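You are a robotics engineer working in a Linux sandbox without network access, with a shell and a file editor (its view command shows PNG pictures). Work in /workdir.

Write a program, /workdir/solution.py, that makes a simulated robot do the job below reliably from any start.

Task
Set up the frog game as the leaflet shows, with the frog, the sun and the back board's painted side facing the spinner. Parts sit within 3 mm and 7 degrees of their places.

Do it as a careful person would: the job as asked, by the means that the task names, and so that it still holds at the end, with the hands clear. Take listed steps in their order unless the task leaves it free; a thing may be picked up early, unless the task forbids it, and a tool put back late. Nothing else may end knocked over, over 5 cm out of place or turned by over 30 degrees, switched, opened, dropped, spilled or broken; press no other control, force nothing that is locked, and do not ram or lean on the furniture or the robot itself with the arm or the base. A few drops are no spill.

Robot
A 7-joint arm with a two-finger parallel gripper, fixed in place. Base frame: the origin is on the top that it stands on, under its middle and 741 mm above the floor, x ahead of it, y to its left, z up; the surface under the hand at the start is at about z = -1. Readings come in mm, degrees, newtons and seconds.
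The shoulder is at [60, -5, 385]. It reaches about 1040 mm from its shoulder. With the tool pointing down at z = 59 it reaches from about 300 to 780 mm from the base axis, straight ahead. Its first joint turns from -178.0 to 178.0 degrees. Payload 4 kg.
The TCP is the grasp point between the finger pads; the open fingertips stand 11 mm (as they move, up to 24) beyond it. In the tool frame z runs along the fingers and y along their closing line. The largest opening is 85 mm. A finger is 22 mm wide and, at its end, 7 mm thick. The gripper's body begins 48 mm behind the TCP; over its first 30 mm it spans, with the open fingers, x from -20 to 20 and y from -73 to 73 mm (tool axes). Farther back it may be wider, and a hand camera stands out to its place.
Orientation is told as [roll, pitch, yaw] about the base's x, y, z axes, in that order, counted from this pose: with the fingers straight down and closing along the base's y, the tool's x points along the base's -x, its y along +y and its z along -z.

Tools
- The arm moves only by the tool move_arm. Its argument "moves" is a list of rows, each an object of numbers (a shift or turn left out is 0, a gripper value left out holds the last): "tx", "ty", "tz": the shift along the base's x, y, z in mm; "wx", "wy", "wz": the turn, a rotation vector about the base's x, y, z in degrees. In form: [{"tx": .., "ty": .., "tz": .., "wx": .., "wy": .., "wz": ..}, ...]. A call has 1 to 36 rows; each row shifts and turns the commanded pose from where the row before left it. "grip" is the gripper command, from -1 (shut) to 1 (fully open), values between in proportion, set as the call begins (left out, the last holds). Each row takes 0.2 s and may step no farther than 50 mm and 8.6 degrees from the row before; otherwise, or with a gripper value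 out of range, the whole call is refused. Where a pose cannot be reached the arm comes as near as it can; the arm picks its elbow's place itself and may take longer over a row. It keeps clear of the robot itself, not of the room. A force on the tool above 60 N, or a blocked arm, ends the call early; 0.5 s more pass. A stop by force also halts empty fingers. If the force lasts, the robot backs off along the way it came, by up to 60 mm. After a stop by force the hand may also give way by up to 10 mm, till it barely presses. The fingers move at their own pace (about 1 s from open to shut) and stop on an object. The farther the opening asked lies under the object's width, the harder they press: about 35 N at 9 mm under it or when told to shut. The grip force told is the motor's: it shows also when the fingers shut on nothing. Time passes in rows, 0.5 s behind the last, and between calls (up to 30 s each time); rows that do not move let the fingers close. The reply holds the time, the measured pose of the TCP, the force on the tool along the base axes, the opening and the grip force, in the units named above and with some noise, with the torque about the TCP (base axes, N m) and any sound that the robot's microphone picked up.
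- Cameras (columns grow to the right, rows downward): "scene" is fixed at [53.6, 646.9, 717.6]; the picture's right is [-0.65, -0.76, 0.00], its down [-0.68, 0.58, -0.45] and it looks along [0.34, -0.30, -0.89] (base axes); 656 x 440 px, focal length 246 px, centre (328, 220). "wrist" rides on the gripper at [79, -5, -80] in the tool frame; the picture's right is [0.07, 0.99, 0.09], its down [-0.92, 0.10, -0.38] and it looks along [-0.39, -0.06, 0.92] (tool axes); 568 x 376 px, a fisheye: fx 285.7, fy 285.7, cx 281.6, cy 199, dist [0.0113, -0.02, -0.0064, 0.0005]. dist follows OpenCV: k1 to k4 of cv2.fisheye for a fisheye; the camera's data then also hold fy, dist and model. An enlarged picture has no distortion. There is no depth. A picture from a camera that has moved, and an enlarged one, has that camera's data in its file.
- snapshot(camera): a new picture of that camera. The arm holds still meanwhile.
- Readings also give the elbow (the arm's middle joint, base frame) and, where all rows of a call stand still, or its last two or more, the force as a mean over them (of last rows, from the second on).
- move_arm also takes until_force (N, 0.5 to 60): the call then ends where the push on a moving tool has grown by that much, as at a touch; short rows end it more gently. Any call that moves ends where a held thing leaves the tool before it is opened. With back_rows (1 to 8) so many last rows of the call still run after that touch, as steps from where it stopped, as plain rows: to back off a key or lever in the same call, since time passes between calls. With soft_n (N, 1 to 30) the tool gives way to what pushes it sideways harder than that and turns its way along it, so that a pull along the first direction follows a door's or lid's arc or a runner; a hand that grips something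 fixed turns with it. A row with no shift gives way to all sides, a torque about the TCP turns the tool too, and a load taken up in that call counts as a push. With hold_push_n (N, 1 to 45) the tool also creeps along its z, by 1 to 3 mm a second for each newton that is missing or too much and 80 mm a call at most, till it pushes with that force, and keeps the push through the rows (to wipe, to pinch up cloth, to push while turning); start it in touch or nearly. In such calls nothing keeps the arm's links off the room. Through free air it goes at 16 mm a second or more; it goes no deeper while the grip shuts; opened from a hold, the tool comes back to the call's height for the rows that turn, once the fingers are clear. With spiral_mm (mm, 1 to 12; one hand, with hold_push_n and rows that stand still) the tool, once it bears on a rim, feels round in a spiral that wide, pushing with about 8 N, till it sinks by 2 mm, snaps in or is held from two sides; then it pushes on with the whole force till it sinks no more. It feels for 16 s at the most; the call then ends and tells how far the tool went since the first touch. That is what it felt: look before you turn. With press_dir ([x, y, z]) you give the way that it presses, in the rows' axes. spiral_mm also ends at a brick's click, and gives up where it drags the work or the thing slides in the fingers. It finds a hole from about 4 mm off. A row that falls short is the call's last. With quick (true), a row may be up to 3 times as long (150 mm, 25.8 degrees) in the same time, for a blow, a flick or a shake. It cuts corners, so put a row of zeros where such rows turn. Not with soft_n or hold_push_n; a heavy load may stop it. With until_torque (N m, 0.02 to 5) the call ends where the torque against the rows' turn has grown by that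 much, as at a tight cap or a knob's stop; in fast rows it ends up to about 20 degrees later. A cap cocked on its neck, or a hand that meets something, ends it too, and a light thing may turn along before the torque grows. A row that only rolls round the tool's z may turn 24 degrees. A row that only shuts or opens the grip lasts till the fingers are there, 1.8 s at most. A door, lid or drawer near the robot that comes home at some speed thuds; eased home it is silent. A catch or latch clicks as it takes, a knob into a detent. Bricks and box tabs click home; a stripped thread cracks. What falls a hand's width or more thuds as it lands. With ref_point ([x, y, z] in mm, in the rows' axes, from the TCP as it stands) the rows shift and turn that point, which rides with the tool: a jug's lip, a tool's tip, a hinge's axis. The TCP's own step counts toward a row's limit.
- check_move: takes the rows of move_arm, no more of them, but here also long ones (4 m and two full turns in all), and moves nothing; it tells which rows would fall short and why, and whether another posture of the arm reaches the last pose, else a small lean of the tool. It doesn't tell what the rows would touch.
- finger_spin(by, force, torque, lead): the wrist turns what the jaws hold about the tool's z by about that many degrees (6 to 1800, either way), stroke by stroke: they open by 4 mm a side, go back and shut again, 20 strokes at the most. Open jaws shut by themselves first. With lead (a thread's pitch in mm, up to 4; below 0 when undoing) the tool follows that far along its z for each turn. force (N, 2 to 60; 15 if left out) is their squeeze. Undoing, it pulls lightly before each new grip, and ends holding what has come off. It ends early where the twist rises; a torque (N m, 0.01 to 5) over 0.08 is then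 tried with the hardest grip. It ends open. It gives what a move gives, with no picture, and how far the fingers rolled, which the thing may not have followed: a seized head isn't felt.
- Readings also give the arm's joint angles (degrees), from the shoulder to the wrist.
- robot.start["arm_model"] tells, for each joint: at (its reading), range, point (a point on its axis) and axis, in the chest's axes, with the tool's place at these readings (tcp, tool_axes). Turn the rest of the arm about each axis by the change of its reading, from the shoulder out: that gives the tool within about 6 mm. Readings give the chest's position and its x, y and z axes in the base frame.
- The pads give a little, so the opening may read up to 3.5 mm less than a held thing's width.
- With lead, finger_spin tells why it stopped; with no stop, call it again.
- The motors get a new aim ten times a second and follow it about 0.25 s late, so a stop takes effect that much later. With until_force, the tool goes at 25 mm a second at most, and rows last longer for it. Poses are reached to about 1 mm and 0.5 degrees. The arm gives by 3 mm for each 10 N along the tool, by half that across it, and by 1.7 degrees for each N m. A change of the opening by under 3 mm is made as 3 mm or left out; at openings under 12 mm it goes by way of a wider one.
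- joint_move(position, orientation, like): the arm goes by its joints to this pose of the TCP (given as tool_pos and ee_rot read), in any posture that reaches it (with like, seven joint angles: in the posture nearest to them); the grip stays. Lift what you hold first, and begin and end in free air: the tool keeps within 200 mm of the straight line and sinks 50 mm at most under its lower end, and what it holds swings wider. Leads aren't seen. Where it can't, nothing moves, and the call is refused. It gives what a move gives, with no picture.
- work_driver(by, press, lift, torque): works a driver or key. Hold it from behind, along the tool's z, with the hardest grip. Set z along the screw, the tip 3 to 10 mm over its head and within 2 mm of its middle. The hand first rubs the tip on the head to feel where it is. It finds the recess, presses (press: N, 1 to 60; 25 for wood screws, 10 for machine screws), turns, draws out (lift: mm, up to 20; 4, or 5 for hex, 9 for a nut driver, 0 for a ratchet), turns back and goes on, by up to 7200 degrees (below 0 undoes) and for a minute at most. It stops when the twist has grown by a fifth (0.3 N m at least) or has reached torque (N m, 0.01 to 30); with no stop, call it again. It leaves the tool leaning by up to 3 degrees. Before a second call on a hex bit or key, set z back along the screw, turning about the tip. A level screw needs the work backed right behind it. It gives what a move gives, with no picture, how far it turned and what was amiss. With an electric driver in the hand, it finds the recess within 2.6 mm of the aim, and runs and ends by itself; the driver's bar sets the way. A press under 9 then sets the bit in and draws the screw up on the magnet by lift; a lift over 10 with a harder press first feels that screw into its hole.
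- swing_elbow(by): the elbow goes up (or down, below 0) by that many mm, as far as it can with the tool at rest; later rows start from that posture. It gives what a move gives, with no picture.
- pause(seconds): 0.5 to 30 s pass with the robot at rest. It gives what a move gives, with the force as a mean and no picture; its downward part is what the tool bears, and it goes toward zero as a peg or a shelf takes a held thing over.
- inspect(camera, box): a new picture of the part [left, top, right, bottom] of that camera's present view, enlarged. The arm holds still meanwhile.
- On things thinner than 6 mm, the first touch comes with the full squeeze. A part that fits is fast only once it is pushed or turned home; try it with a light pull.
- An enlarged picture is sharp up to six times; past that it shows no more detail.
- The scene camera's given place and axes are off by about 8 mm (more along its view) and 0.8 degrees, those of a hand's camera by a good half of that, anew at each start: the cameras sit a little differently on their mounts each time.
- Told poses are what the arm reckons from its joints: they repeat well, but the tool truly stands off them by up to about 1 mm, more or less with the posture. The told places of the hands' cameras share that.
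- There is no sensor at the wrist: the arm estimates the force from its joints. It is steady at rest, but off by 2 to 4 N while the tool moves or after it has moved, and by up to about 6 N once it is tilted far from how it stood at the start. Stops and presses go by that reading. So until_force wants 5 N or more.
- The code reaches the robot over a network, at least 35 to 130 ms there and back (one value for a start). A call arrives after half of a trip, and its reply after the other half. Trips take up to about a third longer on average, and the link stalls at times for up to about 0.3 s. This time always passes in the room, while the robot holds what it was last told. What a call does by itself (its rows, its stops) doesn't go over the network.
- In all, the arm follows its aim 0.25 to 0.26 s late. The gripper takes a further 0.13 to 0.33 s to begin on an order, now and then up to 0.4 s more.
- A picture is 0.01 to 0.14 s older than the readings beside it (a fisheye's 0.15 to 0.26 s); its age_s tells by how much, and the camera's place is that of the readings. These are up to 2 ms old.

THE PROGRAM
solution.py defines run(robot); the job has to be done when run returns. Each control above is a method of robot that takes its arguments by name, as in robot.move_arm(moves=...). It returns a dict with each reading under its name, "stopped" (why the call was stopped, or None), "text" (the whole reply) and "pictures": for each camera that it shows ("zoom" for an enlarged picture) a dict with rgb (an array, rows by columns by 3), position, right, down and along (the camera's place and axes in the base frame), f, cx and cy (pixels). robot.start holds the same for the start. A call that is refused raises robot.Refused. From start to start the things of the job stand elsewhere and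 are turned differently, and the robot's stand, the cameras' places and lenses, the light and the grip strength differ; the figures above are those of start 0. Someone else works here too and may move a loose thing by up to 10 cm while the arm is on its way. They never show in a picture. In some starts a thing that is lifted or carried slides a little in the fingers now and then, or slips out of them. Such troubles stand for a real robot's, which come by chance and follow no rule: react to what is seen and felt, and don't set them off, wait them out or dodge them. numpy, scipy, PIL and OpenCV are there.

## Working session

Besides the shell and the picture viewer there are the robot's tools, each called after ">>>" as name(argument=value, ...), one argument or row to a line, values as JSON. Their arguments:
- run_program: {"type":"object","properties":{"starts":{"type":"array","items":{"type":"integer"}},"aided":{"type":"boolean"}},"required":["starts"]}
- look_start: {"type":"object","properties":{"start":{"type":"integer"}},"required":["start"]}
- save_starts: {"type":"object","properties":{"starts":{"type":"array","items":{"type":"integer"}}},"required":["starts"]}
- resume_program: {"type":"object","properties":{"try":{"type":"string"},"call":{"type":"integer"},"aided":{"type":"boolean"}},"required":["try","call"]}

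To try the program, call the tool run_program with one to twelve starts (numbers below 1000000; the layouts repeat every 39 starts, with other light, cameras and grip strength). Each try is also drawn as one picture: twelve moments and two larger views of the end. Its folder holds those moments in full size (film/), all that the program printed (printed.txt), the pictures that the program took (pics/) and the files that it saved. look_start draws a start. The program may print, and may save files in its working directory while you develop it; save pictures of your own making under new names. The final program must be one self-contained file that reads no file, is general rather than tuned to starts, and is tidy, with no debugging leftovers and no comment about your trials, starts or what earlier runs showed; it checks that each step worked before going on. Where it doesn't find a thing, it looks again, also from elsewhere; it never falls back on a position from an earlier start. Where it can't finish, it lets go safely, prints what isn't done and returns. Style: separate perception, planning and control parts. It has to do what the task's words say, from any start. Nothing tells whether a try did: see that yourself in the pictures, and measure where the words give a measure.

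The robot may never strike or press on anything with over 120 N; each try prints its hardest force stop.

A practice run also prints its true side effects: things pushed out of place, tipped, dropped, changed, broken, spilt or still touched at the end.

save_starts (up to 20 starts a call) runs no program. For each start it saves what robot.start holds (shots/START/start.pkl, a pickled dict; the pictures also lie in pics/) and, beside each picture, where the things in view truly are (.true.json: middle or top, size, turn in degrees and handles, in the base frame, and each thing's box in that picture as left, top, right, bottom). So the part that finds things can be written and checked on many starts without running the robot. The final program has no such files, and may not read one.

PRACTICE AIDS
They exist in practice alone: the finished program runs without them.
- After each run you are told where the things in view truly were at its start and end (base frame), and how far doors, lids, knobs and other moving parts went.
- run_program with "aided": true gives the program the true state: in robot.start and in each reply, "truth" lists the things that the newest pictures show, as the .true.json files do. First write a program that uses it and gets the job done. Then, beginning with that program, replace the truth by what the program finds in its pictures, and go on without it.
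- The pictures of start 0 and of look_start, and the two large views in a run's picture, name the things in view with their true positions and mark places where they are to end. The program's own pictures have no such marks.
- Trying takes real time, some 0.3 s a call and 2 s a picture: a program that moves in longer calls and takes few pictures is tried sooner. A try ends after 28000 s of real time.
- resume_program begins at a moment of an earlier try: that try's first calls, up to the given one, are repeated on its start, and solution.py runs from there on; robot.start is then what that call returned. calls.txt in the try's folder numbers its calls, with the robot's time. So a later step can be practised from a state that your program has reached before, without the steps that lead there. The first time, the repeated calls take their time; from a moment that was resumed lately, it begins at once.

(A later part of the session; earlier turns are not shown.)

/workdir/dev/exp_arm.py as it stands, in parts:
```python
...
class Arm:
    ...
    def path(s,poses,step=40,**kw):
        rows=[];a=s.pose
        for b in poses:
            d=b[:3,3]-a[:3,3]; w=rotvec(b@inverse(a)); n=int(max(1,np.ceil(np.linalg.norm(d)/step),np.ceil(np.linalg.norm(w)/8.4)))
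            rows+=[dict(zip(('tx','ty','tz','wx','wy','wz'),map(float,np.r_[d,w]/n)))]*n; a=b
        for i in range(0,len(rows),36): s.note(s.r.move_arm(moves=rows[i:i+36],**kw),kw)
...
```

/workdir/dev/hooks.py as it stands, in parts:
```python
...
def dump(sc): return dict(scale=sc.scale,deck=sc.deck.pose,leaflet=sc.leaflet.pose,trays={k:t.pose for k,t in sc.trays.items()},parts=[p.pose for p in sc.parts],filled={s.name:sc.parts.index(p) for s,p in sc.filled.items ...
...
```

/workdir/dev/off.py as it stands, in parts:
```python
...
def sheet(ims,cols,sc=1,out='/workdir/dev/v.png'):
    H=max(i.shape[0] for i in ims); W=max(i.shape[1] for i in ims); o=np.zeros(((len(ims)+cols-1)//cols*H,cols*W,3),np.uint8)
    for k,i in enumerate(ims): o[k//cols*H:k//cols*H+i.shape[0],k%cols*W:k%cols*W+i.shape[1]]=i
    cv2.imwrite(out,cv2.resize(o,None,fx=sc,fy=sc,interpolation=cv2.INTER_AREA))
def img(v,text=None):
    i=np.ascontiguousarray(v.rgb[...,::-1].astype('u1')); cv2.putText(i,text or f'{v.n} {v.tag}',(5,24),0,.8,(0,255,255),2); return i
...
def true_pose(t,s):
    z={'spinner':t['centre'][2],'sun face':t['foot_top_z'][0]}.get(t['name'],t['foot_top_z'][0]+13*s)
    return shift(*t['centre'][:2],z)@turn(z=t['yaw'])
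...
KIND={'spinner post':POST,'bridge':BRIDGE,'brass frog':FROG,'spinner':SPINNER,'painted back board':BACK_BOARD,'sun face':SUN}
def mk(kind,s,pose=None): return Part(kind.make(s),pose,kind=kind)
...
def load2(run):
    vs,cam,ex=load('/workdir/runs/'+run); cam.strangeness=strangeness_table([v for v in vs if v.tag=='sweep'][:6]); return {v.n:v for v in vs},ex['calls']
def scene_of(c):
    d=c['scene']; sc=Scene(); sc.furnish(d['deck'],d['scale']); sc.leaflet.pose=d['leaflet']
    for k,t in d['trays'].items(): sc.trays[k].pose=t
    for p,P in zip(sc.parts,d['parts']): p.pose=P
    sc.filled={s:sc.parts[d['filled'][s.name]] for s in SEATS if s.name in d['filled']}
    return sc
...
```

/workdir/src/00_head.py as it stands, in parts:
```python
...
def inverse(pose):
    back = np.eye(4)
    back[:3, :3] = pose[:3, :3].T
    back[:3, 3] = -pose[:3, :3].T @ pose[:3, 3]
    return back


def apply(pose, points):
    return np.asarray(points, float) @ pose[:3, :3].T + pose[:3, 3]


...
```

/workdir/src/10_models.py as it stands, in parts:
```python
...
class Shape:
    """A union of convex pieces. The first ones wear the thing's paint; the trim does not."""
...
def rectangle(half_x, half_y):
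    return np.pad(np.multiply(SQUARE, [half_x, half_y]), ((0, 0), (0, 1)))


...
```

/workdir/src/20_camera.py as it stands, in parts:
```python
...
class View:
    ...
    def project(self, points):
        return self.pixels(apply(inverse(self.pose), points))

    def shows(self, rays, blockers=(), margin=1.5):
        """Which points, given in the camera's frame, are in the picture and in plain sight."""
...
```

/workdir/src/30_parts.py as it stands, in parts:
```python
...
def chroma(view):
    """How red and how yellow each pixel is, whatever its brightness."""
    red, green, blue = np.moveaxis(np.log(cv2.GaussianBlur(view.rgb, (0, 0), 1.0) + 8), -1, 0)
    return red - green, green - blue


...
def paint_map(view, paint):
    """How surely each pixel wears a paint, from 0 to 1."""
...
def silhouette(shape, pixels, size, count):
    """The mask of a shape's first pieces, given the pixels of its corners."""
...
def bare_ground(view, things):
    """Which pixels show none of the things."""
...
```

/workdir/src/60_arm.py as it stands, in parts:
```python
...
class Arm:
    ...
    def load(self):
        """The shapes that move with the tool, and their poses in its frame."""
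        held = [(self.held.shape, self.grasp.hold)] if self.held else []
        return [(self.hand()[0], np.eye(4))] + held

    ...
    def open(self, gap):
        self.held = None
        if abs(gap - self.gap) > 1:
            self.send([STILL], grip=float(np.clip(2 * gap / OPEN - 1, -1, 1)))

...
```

```bash
cd /workdir/dev && cat > t19.py <<'E'
from off import *
V,C=load2(sys.argv[1]); sw=[v for v in V.values() if v.tag=='sweep'][:6]
a=int(sys.argv[2]); ims=[img(v) for v in sw[a:a+3]]+[cv2.cvtColor((paint_map(v,sys.argv[3])*255).astype('u1'),8) for v in sw[a:a+3]]
sheet(ims,3,.85)
print([ (t['name'],t['centre']) for t in sw[a+1].truth])
E
python3 t19.py 018_start24 3 gold
```

```text
[('frog game deck', [554.0, 110.0, 21.0]), ('spinner post', [794.0, 316.0, 22.0]), ('spinner post', [408.0, -41.0, 22.0]), ('spinner', [313.0, -15.0, 24.0]), ('bridge', [701.0, 404.0, 24.0]), ('bridge', [638.0, 342.0, 24.0]), ('brass frog', [731.0, 261.0, 27.0]), ('painted back board', [329.0, -114.0, 47.0]), ('sun face', [431.0, -88.0, 42.0]), ('frog board', [718.0, 324.0, 2.0]), ('frog game leaflet', [738.0, -61.0, 127.0])]
```

View /workdir/dev/v.png

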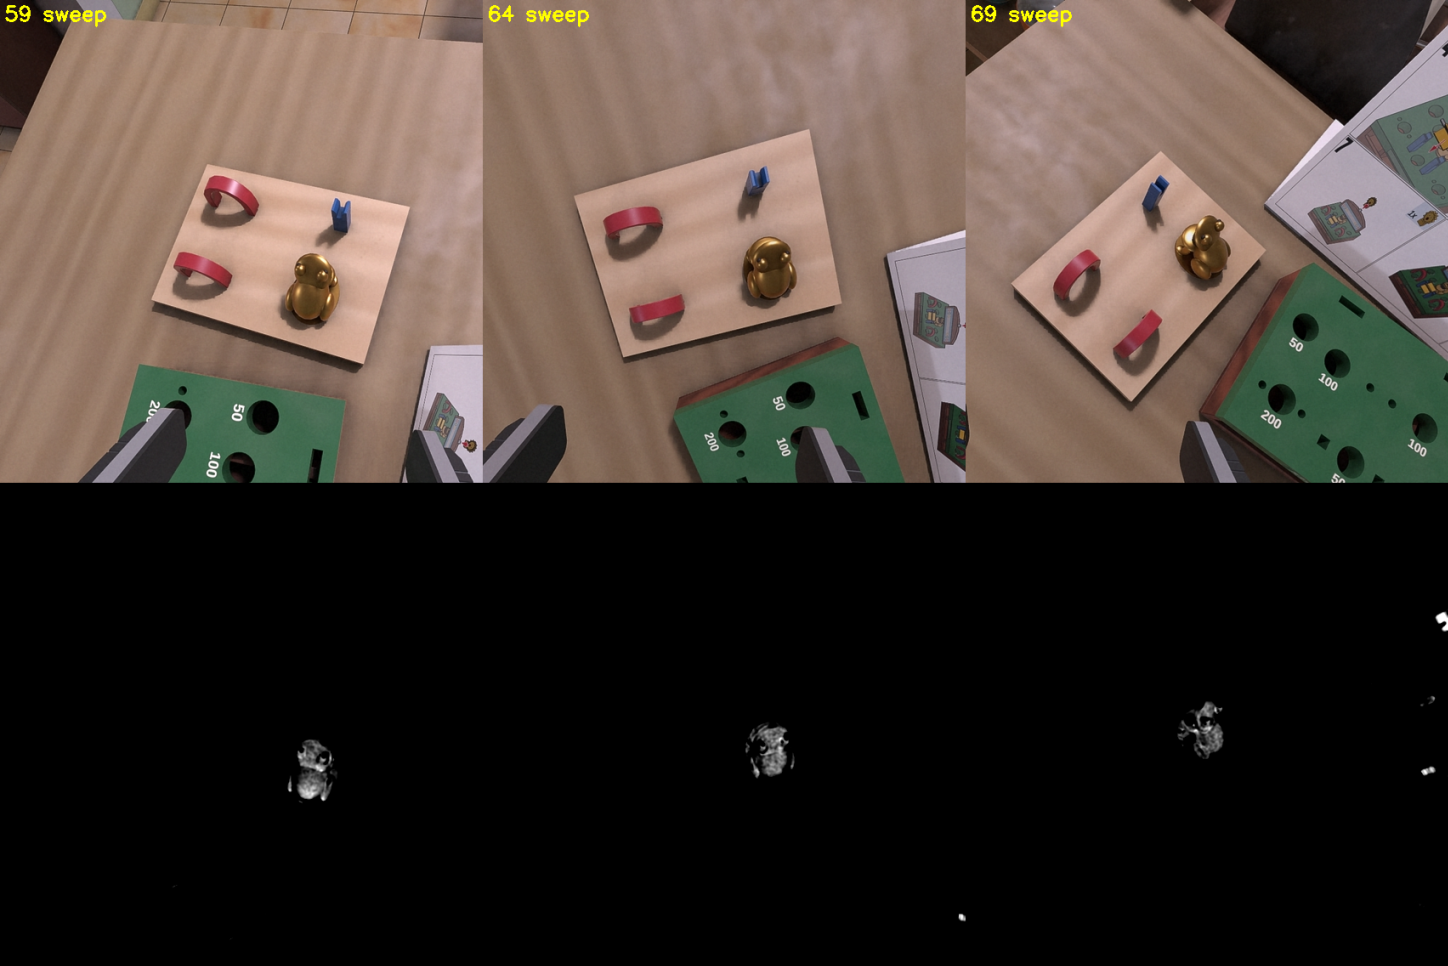

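```bash
cd /workdir && cat src/10_models.py | sed -n 1,280p
```

```text
# ======================================================================================
# Models: the game's pieces at their nominal size, and the hand
# ======================================================================================
# A part's origin is where it bears on its seat; z is up and its front looks along -y.

def box(xs, ys, zs, bevel=0.0):
    """Corners of a box between the given pairs of limits."""
    limits = np.sort(np.array([xs, ys, zs], float), axis=1)
    corners = []
    for axis in range(3 if bevel else 1):
        inset = limits + [bevel, -bevel]
        inset[axis] = limits[axis]
        corners += itertools.product(*inset)
    return np.array(corners)


def both(half):
    return -half, half


def prism(outline, thickness):
    """An outline of (x, z) pairs, drawn out along y."""
    return np.array([(x, y, z) for x, z in outline for y in both(thickness / 2)], float)


def ring(count):
    angles = np.arange(count) * 2 * np.pi / count
    return np.c_[np.cos(angles), np.sin(angles)]


def column(section, levels, x=0.0):
    """A section of (x, y) pairs, stacked at levels of (height, x factor, y factor)."""
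    return np.array([(x + a * u, b * v, z) for z, a, b in levels for u, v in section], float)


def ellipsoid(centre, radii, pitch=0.0):
    levels = [(np.sin(a), np.cos(a), np.cos(a)) for a in np.radians(np.arange(-81, 82, 18))]
    return apply(shift(*centre) @ turn(x=pitch), column(ring(20), levels) * radii)


SQUARE = [(1, 1), (-1, 1), (-1, -1), (1, -1)]
PEG = 13.0


def peg(section, half_x, half_y, x=0.0):
    return column(section, [(0, half_x, half_y), (3 - PEG, half_x, half_y),
                            (-PEG, half_x - 1.7, half_y - 1.7)], x)


class Shape:
    """A union of convex pieces. The first ones wear the thing's paint; the trim does not."""

    def __init__(self, painted, trim=(), pegs=(), scale=1.0):
        self.pieces = [np.asarray(p, float) * scale for p in (*painted, *trim, *pegs)]
        self.scale = scale
        self.painted = len(painted)
        self.unsunk = len(painted) + len(trim)
        self.corners = np.vstack(self.pieces)
        self.starts = np.cumsum([0] + [len(p) for p in self.pieces])
        self.bounds = np.array([(p.min(axis=0), p.max(axis=0)) for p in self.pieces])
        body = self.bounds[:self.painted]
        self.middle = (body.min(axis=(0, 1)) + body.max(axis=(0, 1))) / 2
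        self.radius = np.linalg.norm(self.corners - self.middle, axis=1).max()

    def planes(self):
        return [np.unique(ConvexHull(p).equations.round(4), axis=0) for p in self.pieces]

    def skin(self):
        """Points a few mm apart all over the surface."""
        points = []
        for piece in self.pieces:
            spacing = 2.5 if np.ptp(piece, axis=0).min() < 32 else 7.0
            cloud = []
            for a, b, c in piece[ConvexHull(piece).simplices]:
                count = int(max(np.linalg.norm([b - a, c - a, c - b], axis=1)) / spacing) + 1
                i, j = np.triu_indices(count + 1)
                cloud.append(a + np.outer(i, b - a) / count + np.outer(j - i, c - a) / count)
            cloud = np.vstack(cloud)
            points.append(cloud[np.unique(np.round(cloud / spacing), axis=0, return_index=True)[1]])
        return np.vstack(points)

    def resting(self, up):
        """The pose in which the shape touches a level top at the origin, with a direction of its own up."""
        pose = swing(up, UP) @ shift(*-self.middle)
        return raised(pose, -apply(pose, self.corners)[:, 2].min())

    def distance(self, other, pose, enough):
        """About how far another shape at a pose is from this one (below 0: inside), up to enough."""
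        corners = apply(pose, other.corners)
        apart = np.maximum(self.bounds[:, 0] - corners.max(axis=0),
                           corners.min(axis=0) - self.bounds[:, 1]).max(axis=1)
        near = np.flatnonzero(apart < enough)
        points = apply(pose, other.skin) if len(near) else None
        for index in near:
            (low, high), planes = self.bounds[index], self.planes[index]
            close = points[np.all((points > low - enough) & (points < high + enough), axis=1)]
            if len(close):
                enough = min(enough, (close @ planes[:, :3].T + planes[:, 3]).max(axis=1).min())
        return enough

    def hides(self, eye, points, margin):
        """Which points are out of the eye's sight behind the shape, grown by a margin."""
        hidden = np.zeros(len(points), bool)
        for planes in self.planes[:self.unsunk]:
            start = planes[:, :3] @ eye + planes[:, 3] - margin
            slope = (points - eye) @ planes[:, :3].T
            cross = -start / np.where(np.abs(slope) < 1e-9, 1e-9, slope)
            enter = np.where(slope < 0, cross, 0.0).max(axis=1)
            leave = np.where(slope < 0, 1.0, cross).min(axis=1)
            hidden |= (enter > 0) & (enter < np.minimum(leave, 1.0))
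        return hidden


@dataclass(eq=False)
class Thing:
    """A shape at its place in the base frame. A bulky one is a large, plain block."""
    shape: Shape
    pose: np.ndarray = None
    bulky: bool = False

    @property
    def middle(self):
        return apply(self.pose, self.shape.middle)

    @property
    def corners(self):
        return apply(self.pose, self.shape.corners)

    def hides(self, eye, points, margin=0.0):
        """Which points are out of the eye's sight behind this thing; what stands on it is not."""
        hidden = np.zeros(len(points), bool)
        beside = np.cross(unit(points - eye), self.middle - eye)
        near = np.linalg.norm(beside, axis=1) < self.shape.radius + margin
        if near.any():
            local = inverse(self.pose)
            hidden[near] = self.shape.hides(apply(local, eye), apply(local, points[near]),
                                            -1.5 if self.bulky else margin)
        return hidden


def frog_shape(scale):
    painted = [column(ring(28), [(0, 26, 32.5), (4.5, 26, 32.5)]),
               ellipsoid((0, 6.7, 20.3), (18.2, 24.9, 13.2), -27),
               ellipsoid((0, -16.2, 22), (19.1, 17, 3.2), 10),
               ellipsoid((0, -11, 38.2), (19, 17.8, 3.5), -32)]
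    for side in both(1):
        painted += [ellipsoid((side * 18.6, 11.2, 13.3), (6.8, 14.8, 9.1), -16),
                    ellipsoid((side * 10.9, -8.3, 43.7), (5.7, 5.7, 5.7)),
                    ellipsoid((side * 14, -16, 13), (3.6, 3.6, 10))]
    mouth = ellipsoid((0, -10, 30), (15, 13, 7))
    return Shape(painted, [mouth], [peg(ring(12), 4, 4, x) for x in both(14)], scale)


def post_shape(scale):
    painted = [box(both(7), both(8), (0, 26), 0.5)]
    for side in both(1):
        painted.append(np.vstack([box(both(7), (side * 2.9, side * 8), (25, 34.4), 0.5),
                                  box(both(7), (side * 5.3, side * 8), (34, 38.1), 0.5)]))
    return Shape(painted, [], [peg(SQUARE, 5, 5)], scale)


def spinner_shape(scale):
    blades = [apply(turn(x=a), box(both(23.5), both(18), both(1.5), 0.4)) for a in both(45)]
    axle = apply(turn(y=90), column(ring(12), [(z, 2.3, 2.3) for z in both(43.8)]))
    return Shape(blades, [axle], [], scale)


def bridge_shape(scale):
    def section(inner):
        return box((inner, 28.5), both(8), both(0.5), 0.5) * [1, 1, 0]

    inners = [19.6, 20, 21.3, 23.1, 23.7, 23.1, 21.3, 20, 19.6]
    arch = [apply(shift(z=11.8) @ turn(y=-22.5 * i), section(r)) for i, r in enumerate(inners)]
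    joints = [section(19.6), *arch, section(19.6) * [-1, 1, 1]]
    painted = [np.unique(np.vstack(pair), axis=0) for pair in zip(joints, joints[1:])]
    return Shape(painted, [], [peg(ring(12), 3.6, 3.6, x) for x in both(24)], scale)


def tenon():
    return peg(SQUARE, 7.8, 2.7) * [1, 1, -1]


def back_board_shape(scale):
    half = np.array([(110, 0), (110, 50), (76, 66), (30, 75.4)], float)
    inset = half - [(1, -1), (1, 0.6), (0.3, 1), (0.1, 1)]
    panel = np.vstack([prism(np.vstack([h, h * [-1, 1]]), t) for h, t in ((half, 11.7), (inset, 13.7))])
    return Shape([panel], [tenon() + [0, 0, 75.3]], [peg(SQUARE, 15, 4, x) for x in both(70)], scale)


def sun_shape(scale):
    centre = shift(z=39.5)
    ray = prism([(-5, 19), (5, 19), (0.4, 25.8), (-0.4, 25.8), (0, 0)], 8)
    painted = [box(both(14), both(7), (0, 15.8), 0.5), apply(centre, prism(ring(24) * 20, 8))]
    painted += [apply(centre @ turn(y=30 * i), ray) for i in range(12)]
    return Shape(painted, [], [], scale)


DECK_HALF = (130.0, 100.0)
DECK_HEIGHT = 55.0
TRAY_HEIGHT = 16.0
# The deck's holes, each mirrored in x: (x, y, radius) and (x, y, half length, half width).
ROUND_HOLES = [(103, 30, 15), (56, 18, 15), (89, -50, 15), (0, -60, 15),
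               (14, 18, 4.7), (65, -50, 4.3), (113, -50, 4.3)]
SQUARE_HOLES = [(70, 83, 15.7, 4.7), (33, -60, 5.7, 5.7)]


def deck_shape(scale):
    """The deck's origin is the middle of its top."""
    return Shape([box(both(DECK_HALF[0]), both(DECK_HALF[1]), (-DECK_HEIGHT, 0))], scale=scale)


def deck_rims():
    """Points on the rims of the deck's holes, and the way from each into its hole."""
    points, inward = [], []
    for x, y, radius in ROUND_HOLES:
        spokes = ring(24 if radius > 10 else 12)
        for mirrored in {x, -x}:
            points.append(spokes * radius + [mirrored, y])
            inward.append(-spokes)
    for (x, y, *half), side, spoke in itertools.product(SQUARE_HOLES, both(1), ring(4)):
        along = np.outer(np.linspace(-0.6, 0.6, 4), spoke[::-1])
        points.append((spoke + along) * half + [side * x, y])
        inward.append(np.tile(-spoke, (4, 1)))
    return tuple(np.pad(np.vstack(rows), ((0, 0), (0, 1))) for rows in (points, inward))


def rectangle(half_x, half_y):
    return np.pad(np.multiply(SQUARE, [half_x, half_y]), ((0, 0), (0, 1)))


TRAY_TOP = rectangle(90, 125) + [0, 0, TRAY_HEIGHT]
LEAFLET_FACE = apply(turn(x=60), rectangle(210, 152.5) + [0, 152.5, 0])


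def tray_shape(scale, holder):
    """A tray's origin is on the table; one of them bears a holder for the sun."""
    return Shape([np.vstack([TRAY_TOP, TRAY_TOP * [1, 1, 0]])],
                 [tenon() + [-25, 80, TRAY_HEIGHT]] * holder, scale=scale)


def leaflet_shape():
    """The room that the leaflet and its prop take up, from the middle of its lower edge."""
    room = np.vstack([LEAFLET_FACE, LEAFLET_FACE * [1, 1.3, 0]])
    return Shape([(room[:, None] + box(both(5), (-2, 8), (0, 3))).reshape(-1, 3)])


TABLE = Shape([box(both(1500), both(1500), (-200, 0))])
# Where the leaflet may stand, in the deck's frame, as long as it has not been seen.
UNSEEN = Shape([np.vstack([box((-300, 350), (90, 400), (-55, -54)), box((-300, 350), (225, 400), (200, 220))])])
STAND = Shape([box((-100, 142), (-120, 250), (0, 104)), column(ring(12), [(0, 60, 60), (450, 60, 60)], 60)])


def fingertip(gap):
    """How far the fingertips stand beyond the TCP: the fingers swing on parallel links."""
    return np.sqrt(57.5 ** 2 - (gap / 2 - 5.7) ** 2) - 33.0


@functools.lru_cache(maxsize=None)
def hand_shape(gap):
    """The hand in the tool frame, at an opening in whole mm."""
    tip, inner = fingertip(gap), gap / 2
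    finger = [np.vstack([box(both(11), (inner, inner + 7.5), (tip - 37.5, tip - 4)),
                         box(both(7.5), (inner, inner + 7.5), (tip - 1, tip))]),
              box(both(7.5), (inner + 2, inner + 13.5), (tip - 42, tip - 6)),
              np.vstack([box(both(14), (inner + 2, inner + 14), (tip - 50, tip - 38)),
                         box(both(14), (inner + 21, inner + 32), (tip - 57, tip - 47)),
                         box(both(14), (25, 61 + gap / 9), (-90, -60 - gap / 4))]),
              np.vstack([box(both(19.5), (inner + 2, inner + 13), (tip - 50, tip - 39)),
                         box(both(19.5), (7, 20), (-84, -72))])]
    body = [np.vstack([box(both(18), both(22), (-70, -62)),
                       column(ring(12), [(-86, 39, 44), (-135, 40, 44)])]),
            column(ring(12), [(-130, 47, 47), (-350, 52, 52)]),
            box((-72, -35), both(22), (-138, -88)),
            np.vstack([box((60, 108), both(24), (-118, -70)), box((35, 40), both(8), (-135, -120))]),
            box((40, 94), both(46), (-180, -143))]
    return Shape(finger + [piece * [1, -1, 1] for piece in finger] + body)
```

```bash
cd /workdir && ls runs; cat dev/t14.py; du -sh runs; df -h . | tail -1
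```

```text
011_start4
012_start0
012_start11
012_start12
012_start2
012_start21
012_start26
012_start30
014_start0
014_start12
014_start13
014_start21
014_start4
014_start8
016_start130
016_start19
016_start22
016_start29
016_start36
016_start39
016_start403
016_start91
017_start1
017_start10
017_start29
017_start5
017_start6
017_start7
017_start9
017_start91
018_start14
018_start15
018_start16
018_start17
018_start18
018_start20
018_start23
018_start24
# stock-taking and relocation regression on recorded runs
from off import *
from multiprocessing import Pool
KN={'spinner post':'post','brass frog':'frog','painted back board':'back board','sun face':'sun'}
def err(p,P,views):
    T=[t for v in views for t in (v.truth or []) if KN.get(t['name'],t['name'])==p.kind.name]
    c=apply(P,(p.shape.corners.min(0)+p.shape.corners.max(0))/2)
    return min([np.linalg.norm(c-t['centre']) for t in T] or [-1])
def one(run):
    V,C=load2(run); S=[c for c in C if c['kind']=='stock'][:2]; sc=scene_of(S[0])
    for p in sc.parts: p.pose=None
    s=Scout(None,sc); vs=[]
    for c in S: vs+=[V[n] for n in c['views']]; s.take_stock(vs[-3:],c['middle'])
    out=run+' stock '+' '.join(f'{p.kind.name[:3]} '+('NONE' if p.pose is None else f'{err(p,p.pose,vs):.1f}/{quality_of(settle_part(p,vs,p.pose,sc.blockers(p))[1]):.2f}') for p in sc.parts)+'\n     q/err'
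    for c in C:
        if c['kind']=='relocate':
            sc=scene_of(c); p=sc.parts[c['part']]; vs=[V[n] for n in c['views']]; q,P=relocate(p,vs,sc.blockers(p)); e=err(p,P,vs[-1:])
            if q<.88 or e>1.8: out+=f' #{c["n"]} {p.kind.name[:3]} {q:.2f}/{e:.1f}'
    return out
cv2.setNumThreads(1)
runs=[os.path.basename(r) for a in sys.argv[1:] for r in sorted(glob.glob(f'/workdir/runs/{a}'))]
for o in Pool(min(8,len(runs))).imap(one,runs): print(o,flush=True)
1.8G	runs
/dev/vda        252G  3.4G   78G   5% /
```

```bash
cd /workdir/dev && cat > t20.py <<'E'
# chroma of things per run -> chroma.pkl
from off import *
from multiprocessing import Pool
def one(run):
    V,C=load2(run); S=[c for c in C if c['kind']=='stock'][:2]
    if not S: return run,None
    sc=scene_of(S[1]); vs=[V[n] for c in S for n in c['views']]; s=sc.scale; D={}
    for v in vs:
        ch=np.dstack([*chroma(v),v.rgb[...,1]])
        def add(name,m,er=2):
            m=cv2.erode(m.astype('u1'),np.ones((2*er+1,)*2))>0; D.setdefault(name,[]).append(ch[m])
        th=[]
        for t in v.truth:
            if t['name'] in KIND:
                p=mk(KIND[t['name']],s,true_pose(t,s)); th.append(p)
                if not v.shows(apply(inverse(v.pose),p.corners),[sc.deck]).all(): continue
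                add(p.kind.name,silhouette(p.shape,v.project(p.corners),v.size,p.shape.painted),1)
        add('deck',silhouette(Shape([rectangle(128*s,98*s)]),v.project(apply(sc.deck.pose,rectangle(128*s,98*s))),v.size,1))
        for t in sc.trays.values():
            if apply(inverse(v.pose),t.corners)[:,2].min()>20: add('tray',silhouette(t.shape,v.project(t.corners),v.size,1)*bare_ground(v,th),8)
        h=v.hand; m=0
        for i in (0,4): q=apply(h.pose,h.shape.pieces[i]); m=m|silhouette(Shape([q]),v.project(q),v.size,1)
        add('finger',m,5); D.setdefault('all',[]).append(ch[::4,::4].reshape(-1,3))
    return run,{k:np.vstack(x) for k,x in D.items()}
cv2.setNumThreads(1)
runs=[os.path.basename(r) for a in sys.argv[1:] for r in sorted(glob.glob(f'/workdir/runs/{a}'))]
R={r:d for r,d in Pool(2).imap(one,runs) if d}
pickle.dump(R,open('chroma.pkl','wb'))
K=['finger','all','tray','deck','frog','sun','spinner','bridge','post']
print(' '*12,*[f'{k:11}' for k in K])
for r,d in R.items(): print(f'{r:12}',*['%5.2f,%5.2f'%tuple(np.median(d[k],0)[:2]) if len(d.get(k,[])) else ' '*11 for k in K])
E
python3 t20.py '01[4-8]*'
```

```text
             finger      all         tray        deck        frog        sun         spinner     bridge      post       
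014_start0   -0.07,-0.01  0.09, 0.18  0.04, 0.23 -0.48, 0.19  0.13, 0.88  0.07, 0.97  0.06, 0.99  0.73, 0.31 -0.16,-0.34
014_start12  -0.13, 0.02  0.11, 0.30  0.02, 0.32 -0.60, 0.31  0.14, 1.01  0.07, 1.18  0.05, 1.09  0.81, 0.22 -0.28,-0.34
014_start13   0.07, 0.01  0.34, 0.22  0.19, 0.29 -0.41, 0.20  0.28, 1.12  0.23, 1.25  0.20, 1.37  0.90, 0.53 -0.01,-0.33
014_start21   0.03,-0.06  0.18, 0.16  0.18, 0.21 -0.44, 0.23  0.31, 0.85  0.23, 0.97  0.22, 1.06  0.95, 0.10 -0.16,-0.44
014_start4   -0.07, 0.05  0.00, 0.34  0.03, 0.24 -0.44, 0.24  0.15, 0.73  0.10, 0.79  0.07, 0.92  0.69, 0.10 -0.22,-0.29
014_start8    0.01, 0.10  0.18, 0.27  0.15, 0.29 -0.42, 0.35  0.29, 0.84  0.25, 0.96  0.21, 1.13  0.93, 0.00 -0.21,-0.26
016_start130 -0.05, 0.03  0.13, 0.15  0.05, 0.29 -0.50, 0.22  0.14, 1.00  0.08, 1.12  0.06, 1.21  0.71, 0.44 -0.14,-0.30
016_start19  -0.06,-0.02  0.16, 0.18  0.07, 0.23 -0.51, 0.20  0.18, 0.95  0.12, 0.99  0.09, 1.15  0.83, 0.18 -0.21,-0.41
016_start22   0.01, 0.15  0.09, 0.50  0.13, 0.43 -0.45, 0.36  0.24, 1.12  0.18, 1.34  0.15, 1.39  0.88, 0.47 -0.12,-0.27
016_start36   0.01,-0.03  0.15, 0.32  0.16, 0.16 -0.44, 0.29  0.31, 0.67  0.27, 0.87  0.25, 1.07  0.97,-0.21 -0.20,-0.34
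016_start39   0.04,-0.02  0.24, 0.14  0.16, 0.21 -0.43, 0.19  0.28, 0.95  0.25, 1.15  0.25, 1.00  0.96, 0.18 -0.10,-0.40
016_start403 -0.02,-0.02  0.14, 0.11  0.09, 0.16 -0.43, 0.17  0.19, 0.71  0.15, 0.83  0.12, 0.91  0.73, 0.13 -0.12,-0.32
016_start91  -0.04,-0.03  0.08, 0.30  0.06, 0.22 -0.42, 0.14  0.14, 0.76  0.09, 0.87  0.07, 0.93  0.66, 0.30 -0.12,-0.32
017_start1   -0.01, 0.11  0.11, 0.30  0.09, 0.35 -0.41, 0.29  0.18, 0.93  0.14, 1.06  0.10, 1.14  0.73, 0.42 -0.09,-0.19
017_start10   0.05, 0.01  0.22, 0.35  0.22, 0.25 -0.47, 0.35  0.38, 0.95  0.33, 1.17  0.30, 1.26  1.12,-0.13 -0.18,-0.36
017_start29   0.05,-0.02  0.19, 0.31  0.20, 0.25 -0.44, 0.26  0.31, 0.96  0.26, 1.06  0.23, 1.32  0.94, 0.17 -0.07,-0.35
017_start5    0.03, 0.07  0.17, 0.32  0.18, 0.32 -0.56, 0.42  0.36, 1.13  0.33, 1.31  0.26, 1.45  1.15,-0.04 -0.20,-0.32
017_start6    0.04, 0.05  0.16, 0.29  0.18, 0.23 -0.39, 0.33  0.32, 0.71  0.26, 0.77  0.25, 0.97  0.92,-0.06 -0.12,-0.25
017_start7   -0.08, 0.07  0.07, 0.33  0.07, 0.28 -0.49, 0.32  0.21, 0.90  0.15, 1.01  0.14, 1.27  0.87, 0.01 -0.29,-0.30
017_start9   -0.06, 0.07  0.15, 0.32  0.10, 0.42 -0.64, 0.39  0.23, 1.50  0.19, 1.71  0.13, 2.32  1.05, 0.42 -0.25,-0.37
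017_start91  -0.04,-0.02  0.08, 0.30  0.06, 0.22 -0.42, 0.14  0.14, 0.77  0.09, 0.87  0.07, 0.93  0.66, 0.30 -0.12,-0.32
018_start14  -0.00, 0.05  0.11, 0.37  0.08, 0.32 -0.42, 0.20  0.15, 0.94  0.09, 1.00  0.09, 1.02  0.70, 0.49 -0.10,-0.32
018_start15  -0.02, 0.01  0.11, 0.38  0.13, 0.28 -0.56, 0.32  0.29, 1.09  0.23, 1.34  0.21, 1.41  1.04,-0.01 -0.24,-0.38
018_start16   0.01,-0.01  0.10, 0.33  0.12, 0.28 -0.46, 0.22  0.23, 1.02  0.15, 1.17  0.12, 1.11  0.87, 0.38 -0.12,-0.39
018_start17   0.05, 0.01  0.27, 0.17  0.21, 0.27 -0.47, 0.32  0.35, 1.02  0.30, 1.11  0.29, 1.33  1.08, 0.02 -0.17,-0.37
018_start18  -0.03,-0.06  0.11, 0.17  0.08, 0.22 -0.48, 0.15  0.16, 0.90  0.12, 0.98  0.08, 1.06  0.73, 0.34 -0.14,-0.42
018_start20   0.07,-0.01  0.13, 0.25  0.18, 0.21 -0.35, 0.21  0.28, 0.75  0.23, 0.87  0.20, 0.81  0.84, 0.14 -0.05,-0.32
018_start23  -0.07, 0.03  0.03, 0.29  0.07, 0.33 -0.61, 0.31  0.20, 1.16  0.18, 1.28  0.10, 1.59  0.91, 0.24 -0.25,-0.39
018_start24   0.05,-0.04  0.20, 0.14  0.20, 0.12 -0.34, 0.22  0.34, 0.58  0.29, 0.70  0.26, 0.68  0.93,-0.16 -0.11,-0.34
```

```bash
cd /workdir/dev && cat > t21.py <<'E'
import pickle,numpy as np
R=pickle.load(open('chroma.pkl','rb'))
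def hs(x,w): x=x[:,:2]-w; return np.degrees(np.arctan2(x[:,1],x[:,0])),np.hypot(*x.T)
print('run  | deck hue,sat | frog hue5,25,50,95 sat5,50| sun | back wood hue 25,50,90 sat | bridge | tray | all')
for r,d in R.items():
    w=np.median(d['finger'],0)[:2]; o=f'{r[2:].replace("start",""):6}'
    for k in ('deck','frog','sun','back board','bridge','tray','all'):
        h,s=hs(d[k],w)
        if k=='back board': m=(h>0)&(h<90)&(s>.2); h,s=h[m],s[m]
        if k in('deck','tray','all','bridge'): o+=f'| {np.median(h):3.0f} {np.median(s):.2f} '
        else: o+='| '+' '.join('%2.0f'%x for x in np.percentile(h,[10,50,90]))+' '+' '.join('%.2f'%x for x in np.percentile(s,[10,50,90]))+' '
    print(o)
E
python3 t21.py
```

```text
run  | deck hue,sat | frog hue5,25,50,95 sat5,50| sun | back wood hue 25,50,90 sat | bridge | tray | all
4_0   | 155 0.45 | 70 76 78 0.60 0.91 1.08 | 77 80 83 0.61 1.00 1.19 | 34 46 51 0.35 0.52 0.67 |  21 0.87 |  66 0.27 |  44 0.27 
4_12  | 150 0.56 | 67 75 77 0.69 1.03 1.23 | 74 79 83 0.75 1.18 1.45 | 29 40 46 0.39 0.58 0.73 |  11 0.96 |  63 0.33 |  47 0.37 
4_13  | 160 0.52 | 73 79 81 0.77 1.13 1.35 | 80 83 85 0.81 1.25 1.56 | 37 50 55 0.37 0.56 0.77 |  31 0.97 |  68 0.33 |  35 0.36 
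4_21  | 150 0.55 | 68 73 84 0.59 0.95 1.14 | 73 79 83 0.62 1.05 1.30 | 28 39 44 0.36 0.54 0.66 |   9 0.94 |  62 0.30 |  53 0.27 
4_4   | 154 0.42 | 65 72 75 0.53 0.72 0.83 | 74 77 80 0.54 0.76 0.95 | 21 33 38 0.32 0.43 0.53 |   4 0.77 |  60 0.22 |  77 0.35 
4_8   | 151 0.50 | 60 69 72 0.55 0.80 0.93 | 70 75 78 0.56 0.90 1.08 | 13 25 32 0.35 0.47 0.59 |  -6 0.93 |  54 0.23 |  41 0.26 
6_130 | 159 0.49 | 73 78 80 0.64 0.99 1.16 | 80 83 85 0.72 1.10 1.38 | 36 47 54 0.36 0.51 0.68 |  27 0.86 |  70 0.28 |  31 0.24 
6_19  | 155 0.50 | 69 75 78 0.62 1.01 1.20 | 74 80 83 0.78 1.03 1.40 | 31 41 45 0.46 0.61 0.71 |  11 0.92 |  63 0.29 |  39 0.31 
6_22  | 157 0.52 | 69 77 79 0.66 1.00 1.20 | 79 82 84 0.77 1.20 1.45 | 29 44 51 0.35 0.53 0.69 |  20 0.93 |  67 0.31 |  78 0.40 
6_36  | 145 0.56 | 56 67 70 0.55 0.77 0.88 | 69 73 77 0.61 0.94 1.06 | 11 22 28 0.37 0.48 0.58 | -11 0.98 |  51 0.25 |  69 0.41 
6_39  | 157 0.51 | 68 76 78 0.65 1.00 1.18 | 75 79 82 0.64 1.19 1.39 | 26 39 46 0.37 0.52 0.68 |  11 0.94 |  61 0.26 |  31 0.29 
6_403 | 157 0.46 | 67 74 76 0.52 0.75 0.88 | 75 80 83 0.55 0.86 1.03 | 23 35 42 0.32 0.41 0.52 |   9 0.76 |  61 0.21 |  36 0.22 
6_91  | 157 0.42 | 71 77 78 0.60 0.81 0.96 | 77 81 84 0.57 0.90 1.08 | 34 46 51 0.30 0.45 0.60 |  24 0.77 |  68 0.27 |  70 0.38 
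7_1   | 157 0.44 | 69 76 78 0.60 0.84 0.99 | 77 80 83 0.55 0.96 1.12 | 33 45 50 0.33 0.48 0.61 |  20 0.80 |  67 0.25 |  57 0.23 
7_10  | 149 0.62 | 61 70 73 0.64 1.00 1.16 | 71 76 79 0.72 1.18 1.41 | 13 26 30 0.42 0.57 0.67 |  -8 1.07 |  54 0.29 |  63 0.40 
7_29  | 152 0.57 | 68 75 77 0.67 1.02 1.20 | 76 79 82 0.78 1.11 1.39 | 31 42 46 0.48 0.61 0.73 |  11 0.92 |  62 0.32 |  69 0.41 
7_5   | 151 0.69 | 63 73 75 0.72 1.12 1.31 | 72 77 80 0.78 1.28 1.66 | 16 30 35 0.41 0.57 0.69 |  -5 1.13 |  58 0.29 |  59 0.30 
7_6   | 148 0.51 | 57 67 69 0.49 0.73 0.82 | 67 73 76 0.50 0.76 0.97 |  9 23 29 0.33 0.45 0.57 |  -7 0.88 |  51 0.24 |  62 0.28 
7_7   | 151 0.49 | 62 70 73 0.62 0.87 1.02 | 73 76 80 0.66 0.96 1.22 | 15 27 35 0.37 0.50 0.63 |  -4 0.95 |  56 0.26 |  58 0.32 
7_9   | 152 0.66 | 70 78 80 0.90 1.47 1.77 | 75 81 85 1.07 1.67 2.24 | 33 46 52 0.49 0.79 0.94 |  16 1.17 |  66 0.39 |  47 0.35 
7_91  | 158 0.42 | 71 77 79 0.60 0.81 0.95 | 78 81 84 0.57 0.90 1.08 | 34 46 51 0.30 0.45 0.59 |  24 0.77 |  68 0.27 |  71 0.38 
8_14  | 160 0.45 | 74 80 82 0.64 0.91 1.08 | 81 84 86 0.64 0.96 1.22 | 41 53 58 0.35 0.51 0.68 |  31 0.83 |  72 0.29 |  71 0.38 
8_15  | 151 0.63 | 67 74 76 0.70 1.13 1.34 | 74 79 81 0.74 1.35 1.63 | 21 33 40 0.40 0.58 0.74 |  -1 1.07 |  60 0.31 |  72 0.43 
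8_16  | 155 0.52 | 72 78 80 0.74 1.05 1.26 | 80 82 85 0.75 1.19 1.45 | 37 49 53 0.39 0.58 0.74 |  23 0.93 |  68 0.31 |  75 0.38 
8_17  | 150 0.61 | 65 73 75 0.68 1.05 1.24 | 71 76 80 0.67 1.13 1.44 | 19 31 38 0.39 0.56 0.71 |   0 1.03 |  58 0.30 |  32 0.30 
8_18  | 156 0.49 | 73 79 80 0.66 0.98 1.16 | 76 81 84 0.65 1.06 1.34 | 40 51 55 0.39 0.59 0.72 |  27 0.86 |  68 0.30 |  57 0.29 
8_20  | 154 0.47 | 67 74 76 0.59 0.80 0.93 | 75 79 82 0.59 0.90 1.03 | 28 39 44 0.36 0.47 0.57 |  10 0.80 |  63 0.25 |  77 0.29 
8_23  | 153 0.61 | 69 76 78 0.78 1.17 1.39 | 75 79 82 0.80 1.27 1.71 | 32 43 47 0.54 0.70 0.80 |  11 1.02 |  63 0.33 |  67 0.29 
8_24  | 147 0.47 | 56 65 69 0.52 0.69 0.79 | 67 71 75 0.50 0.79 0.91 | 10 21 27 0.33 0.44 0.54 |  -8 0.88 |  47 0.23 |  51 0.25 
```

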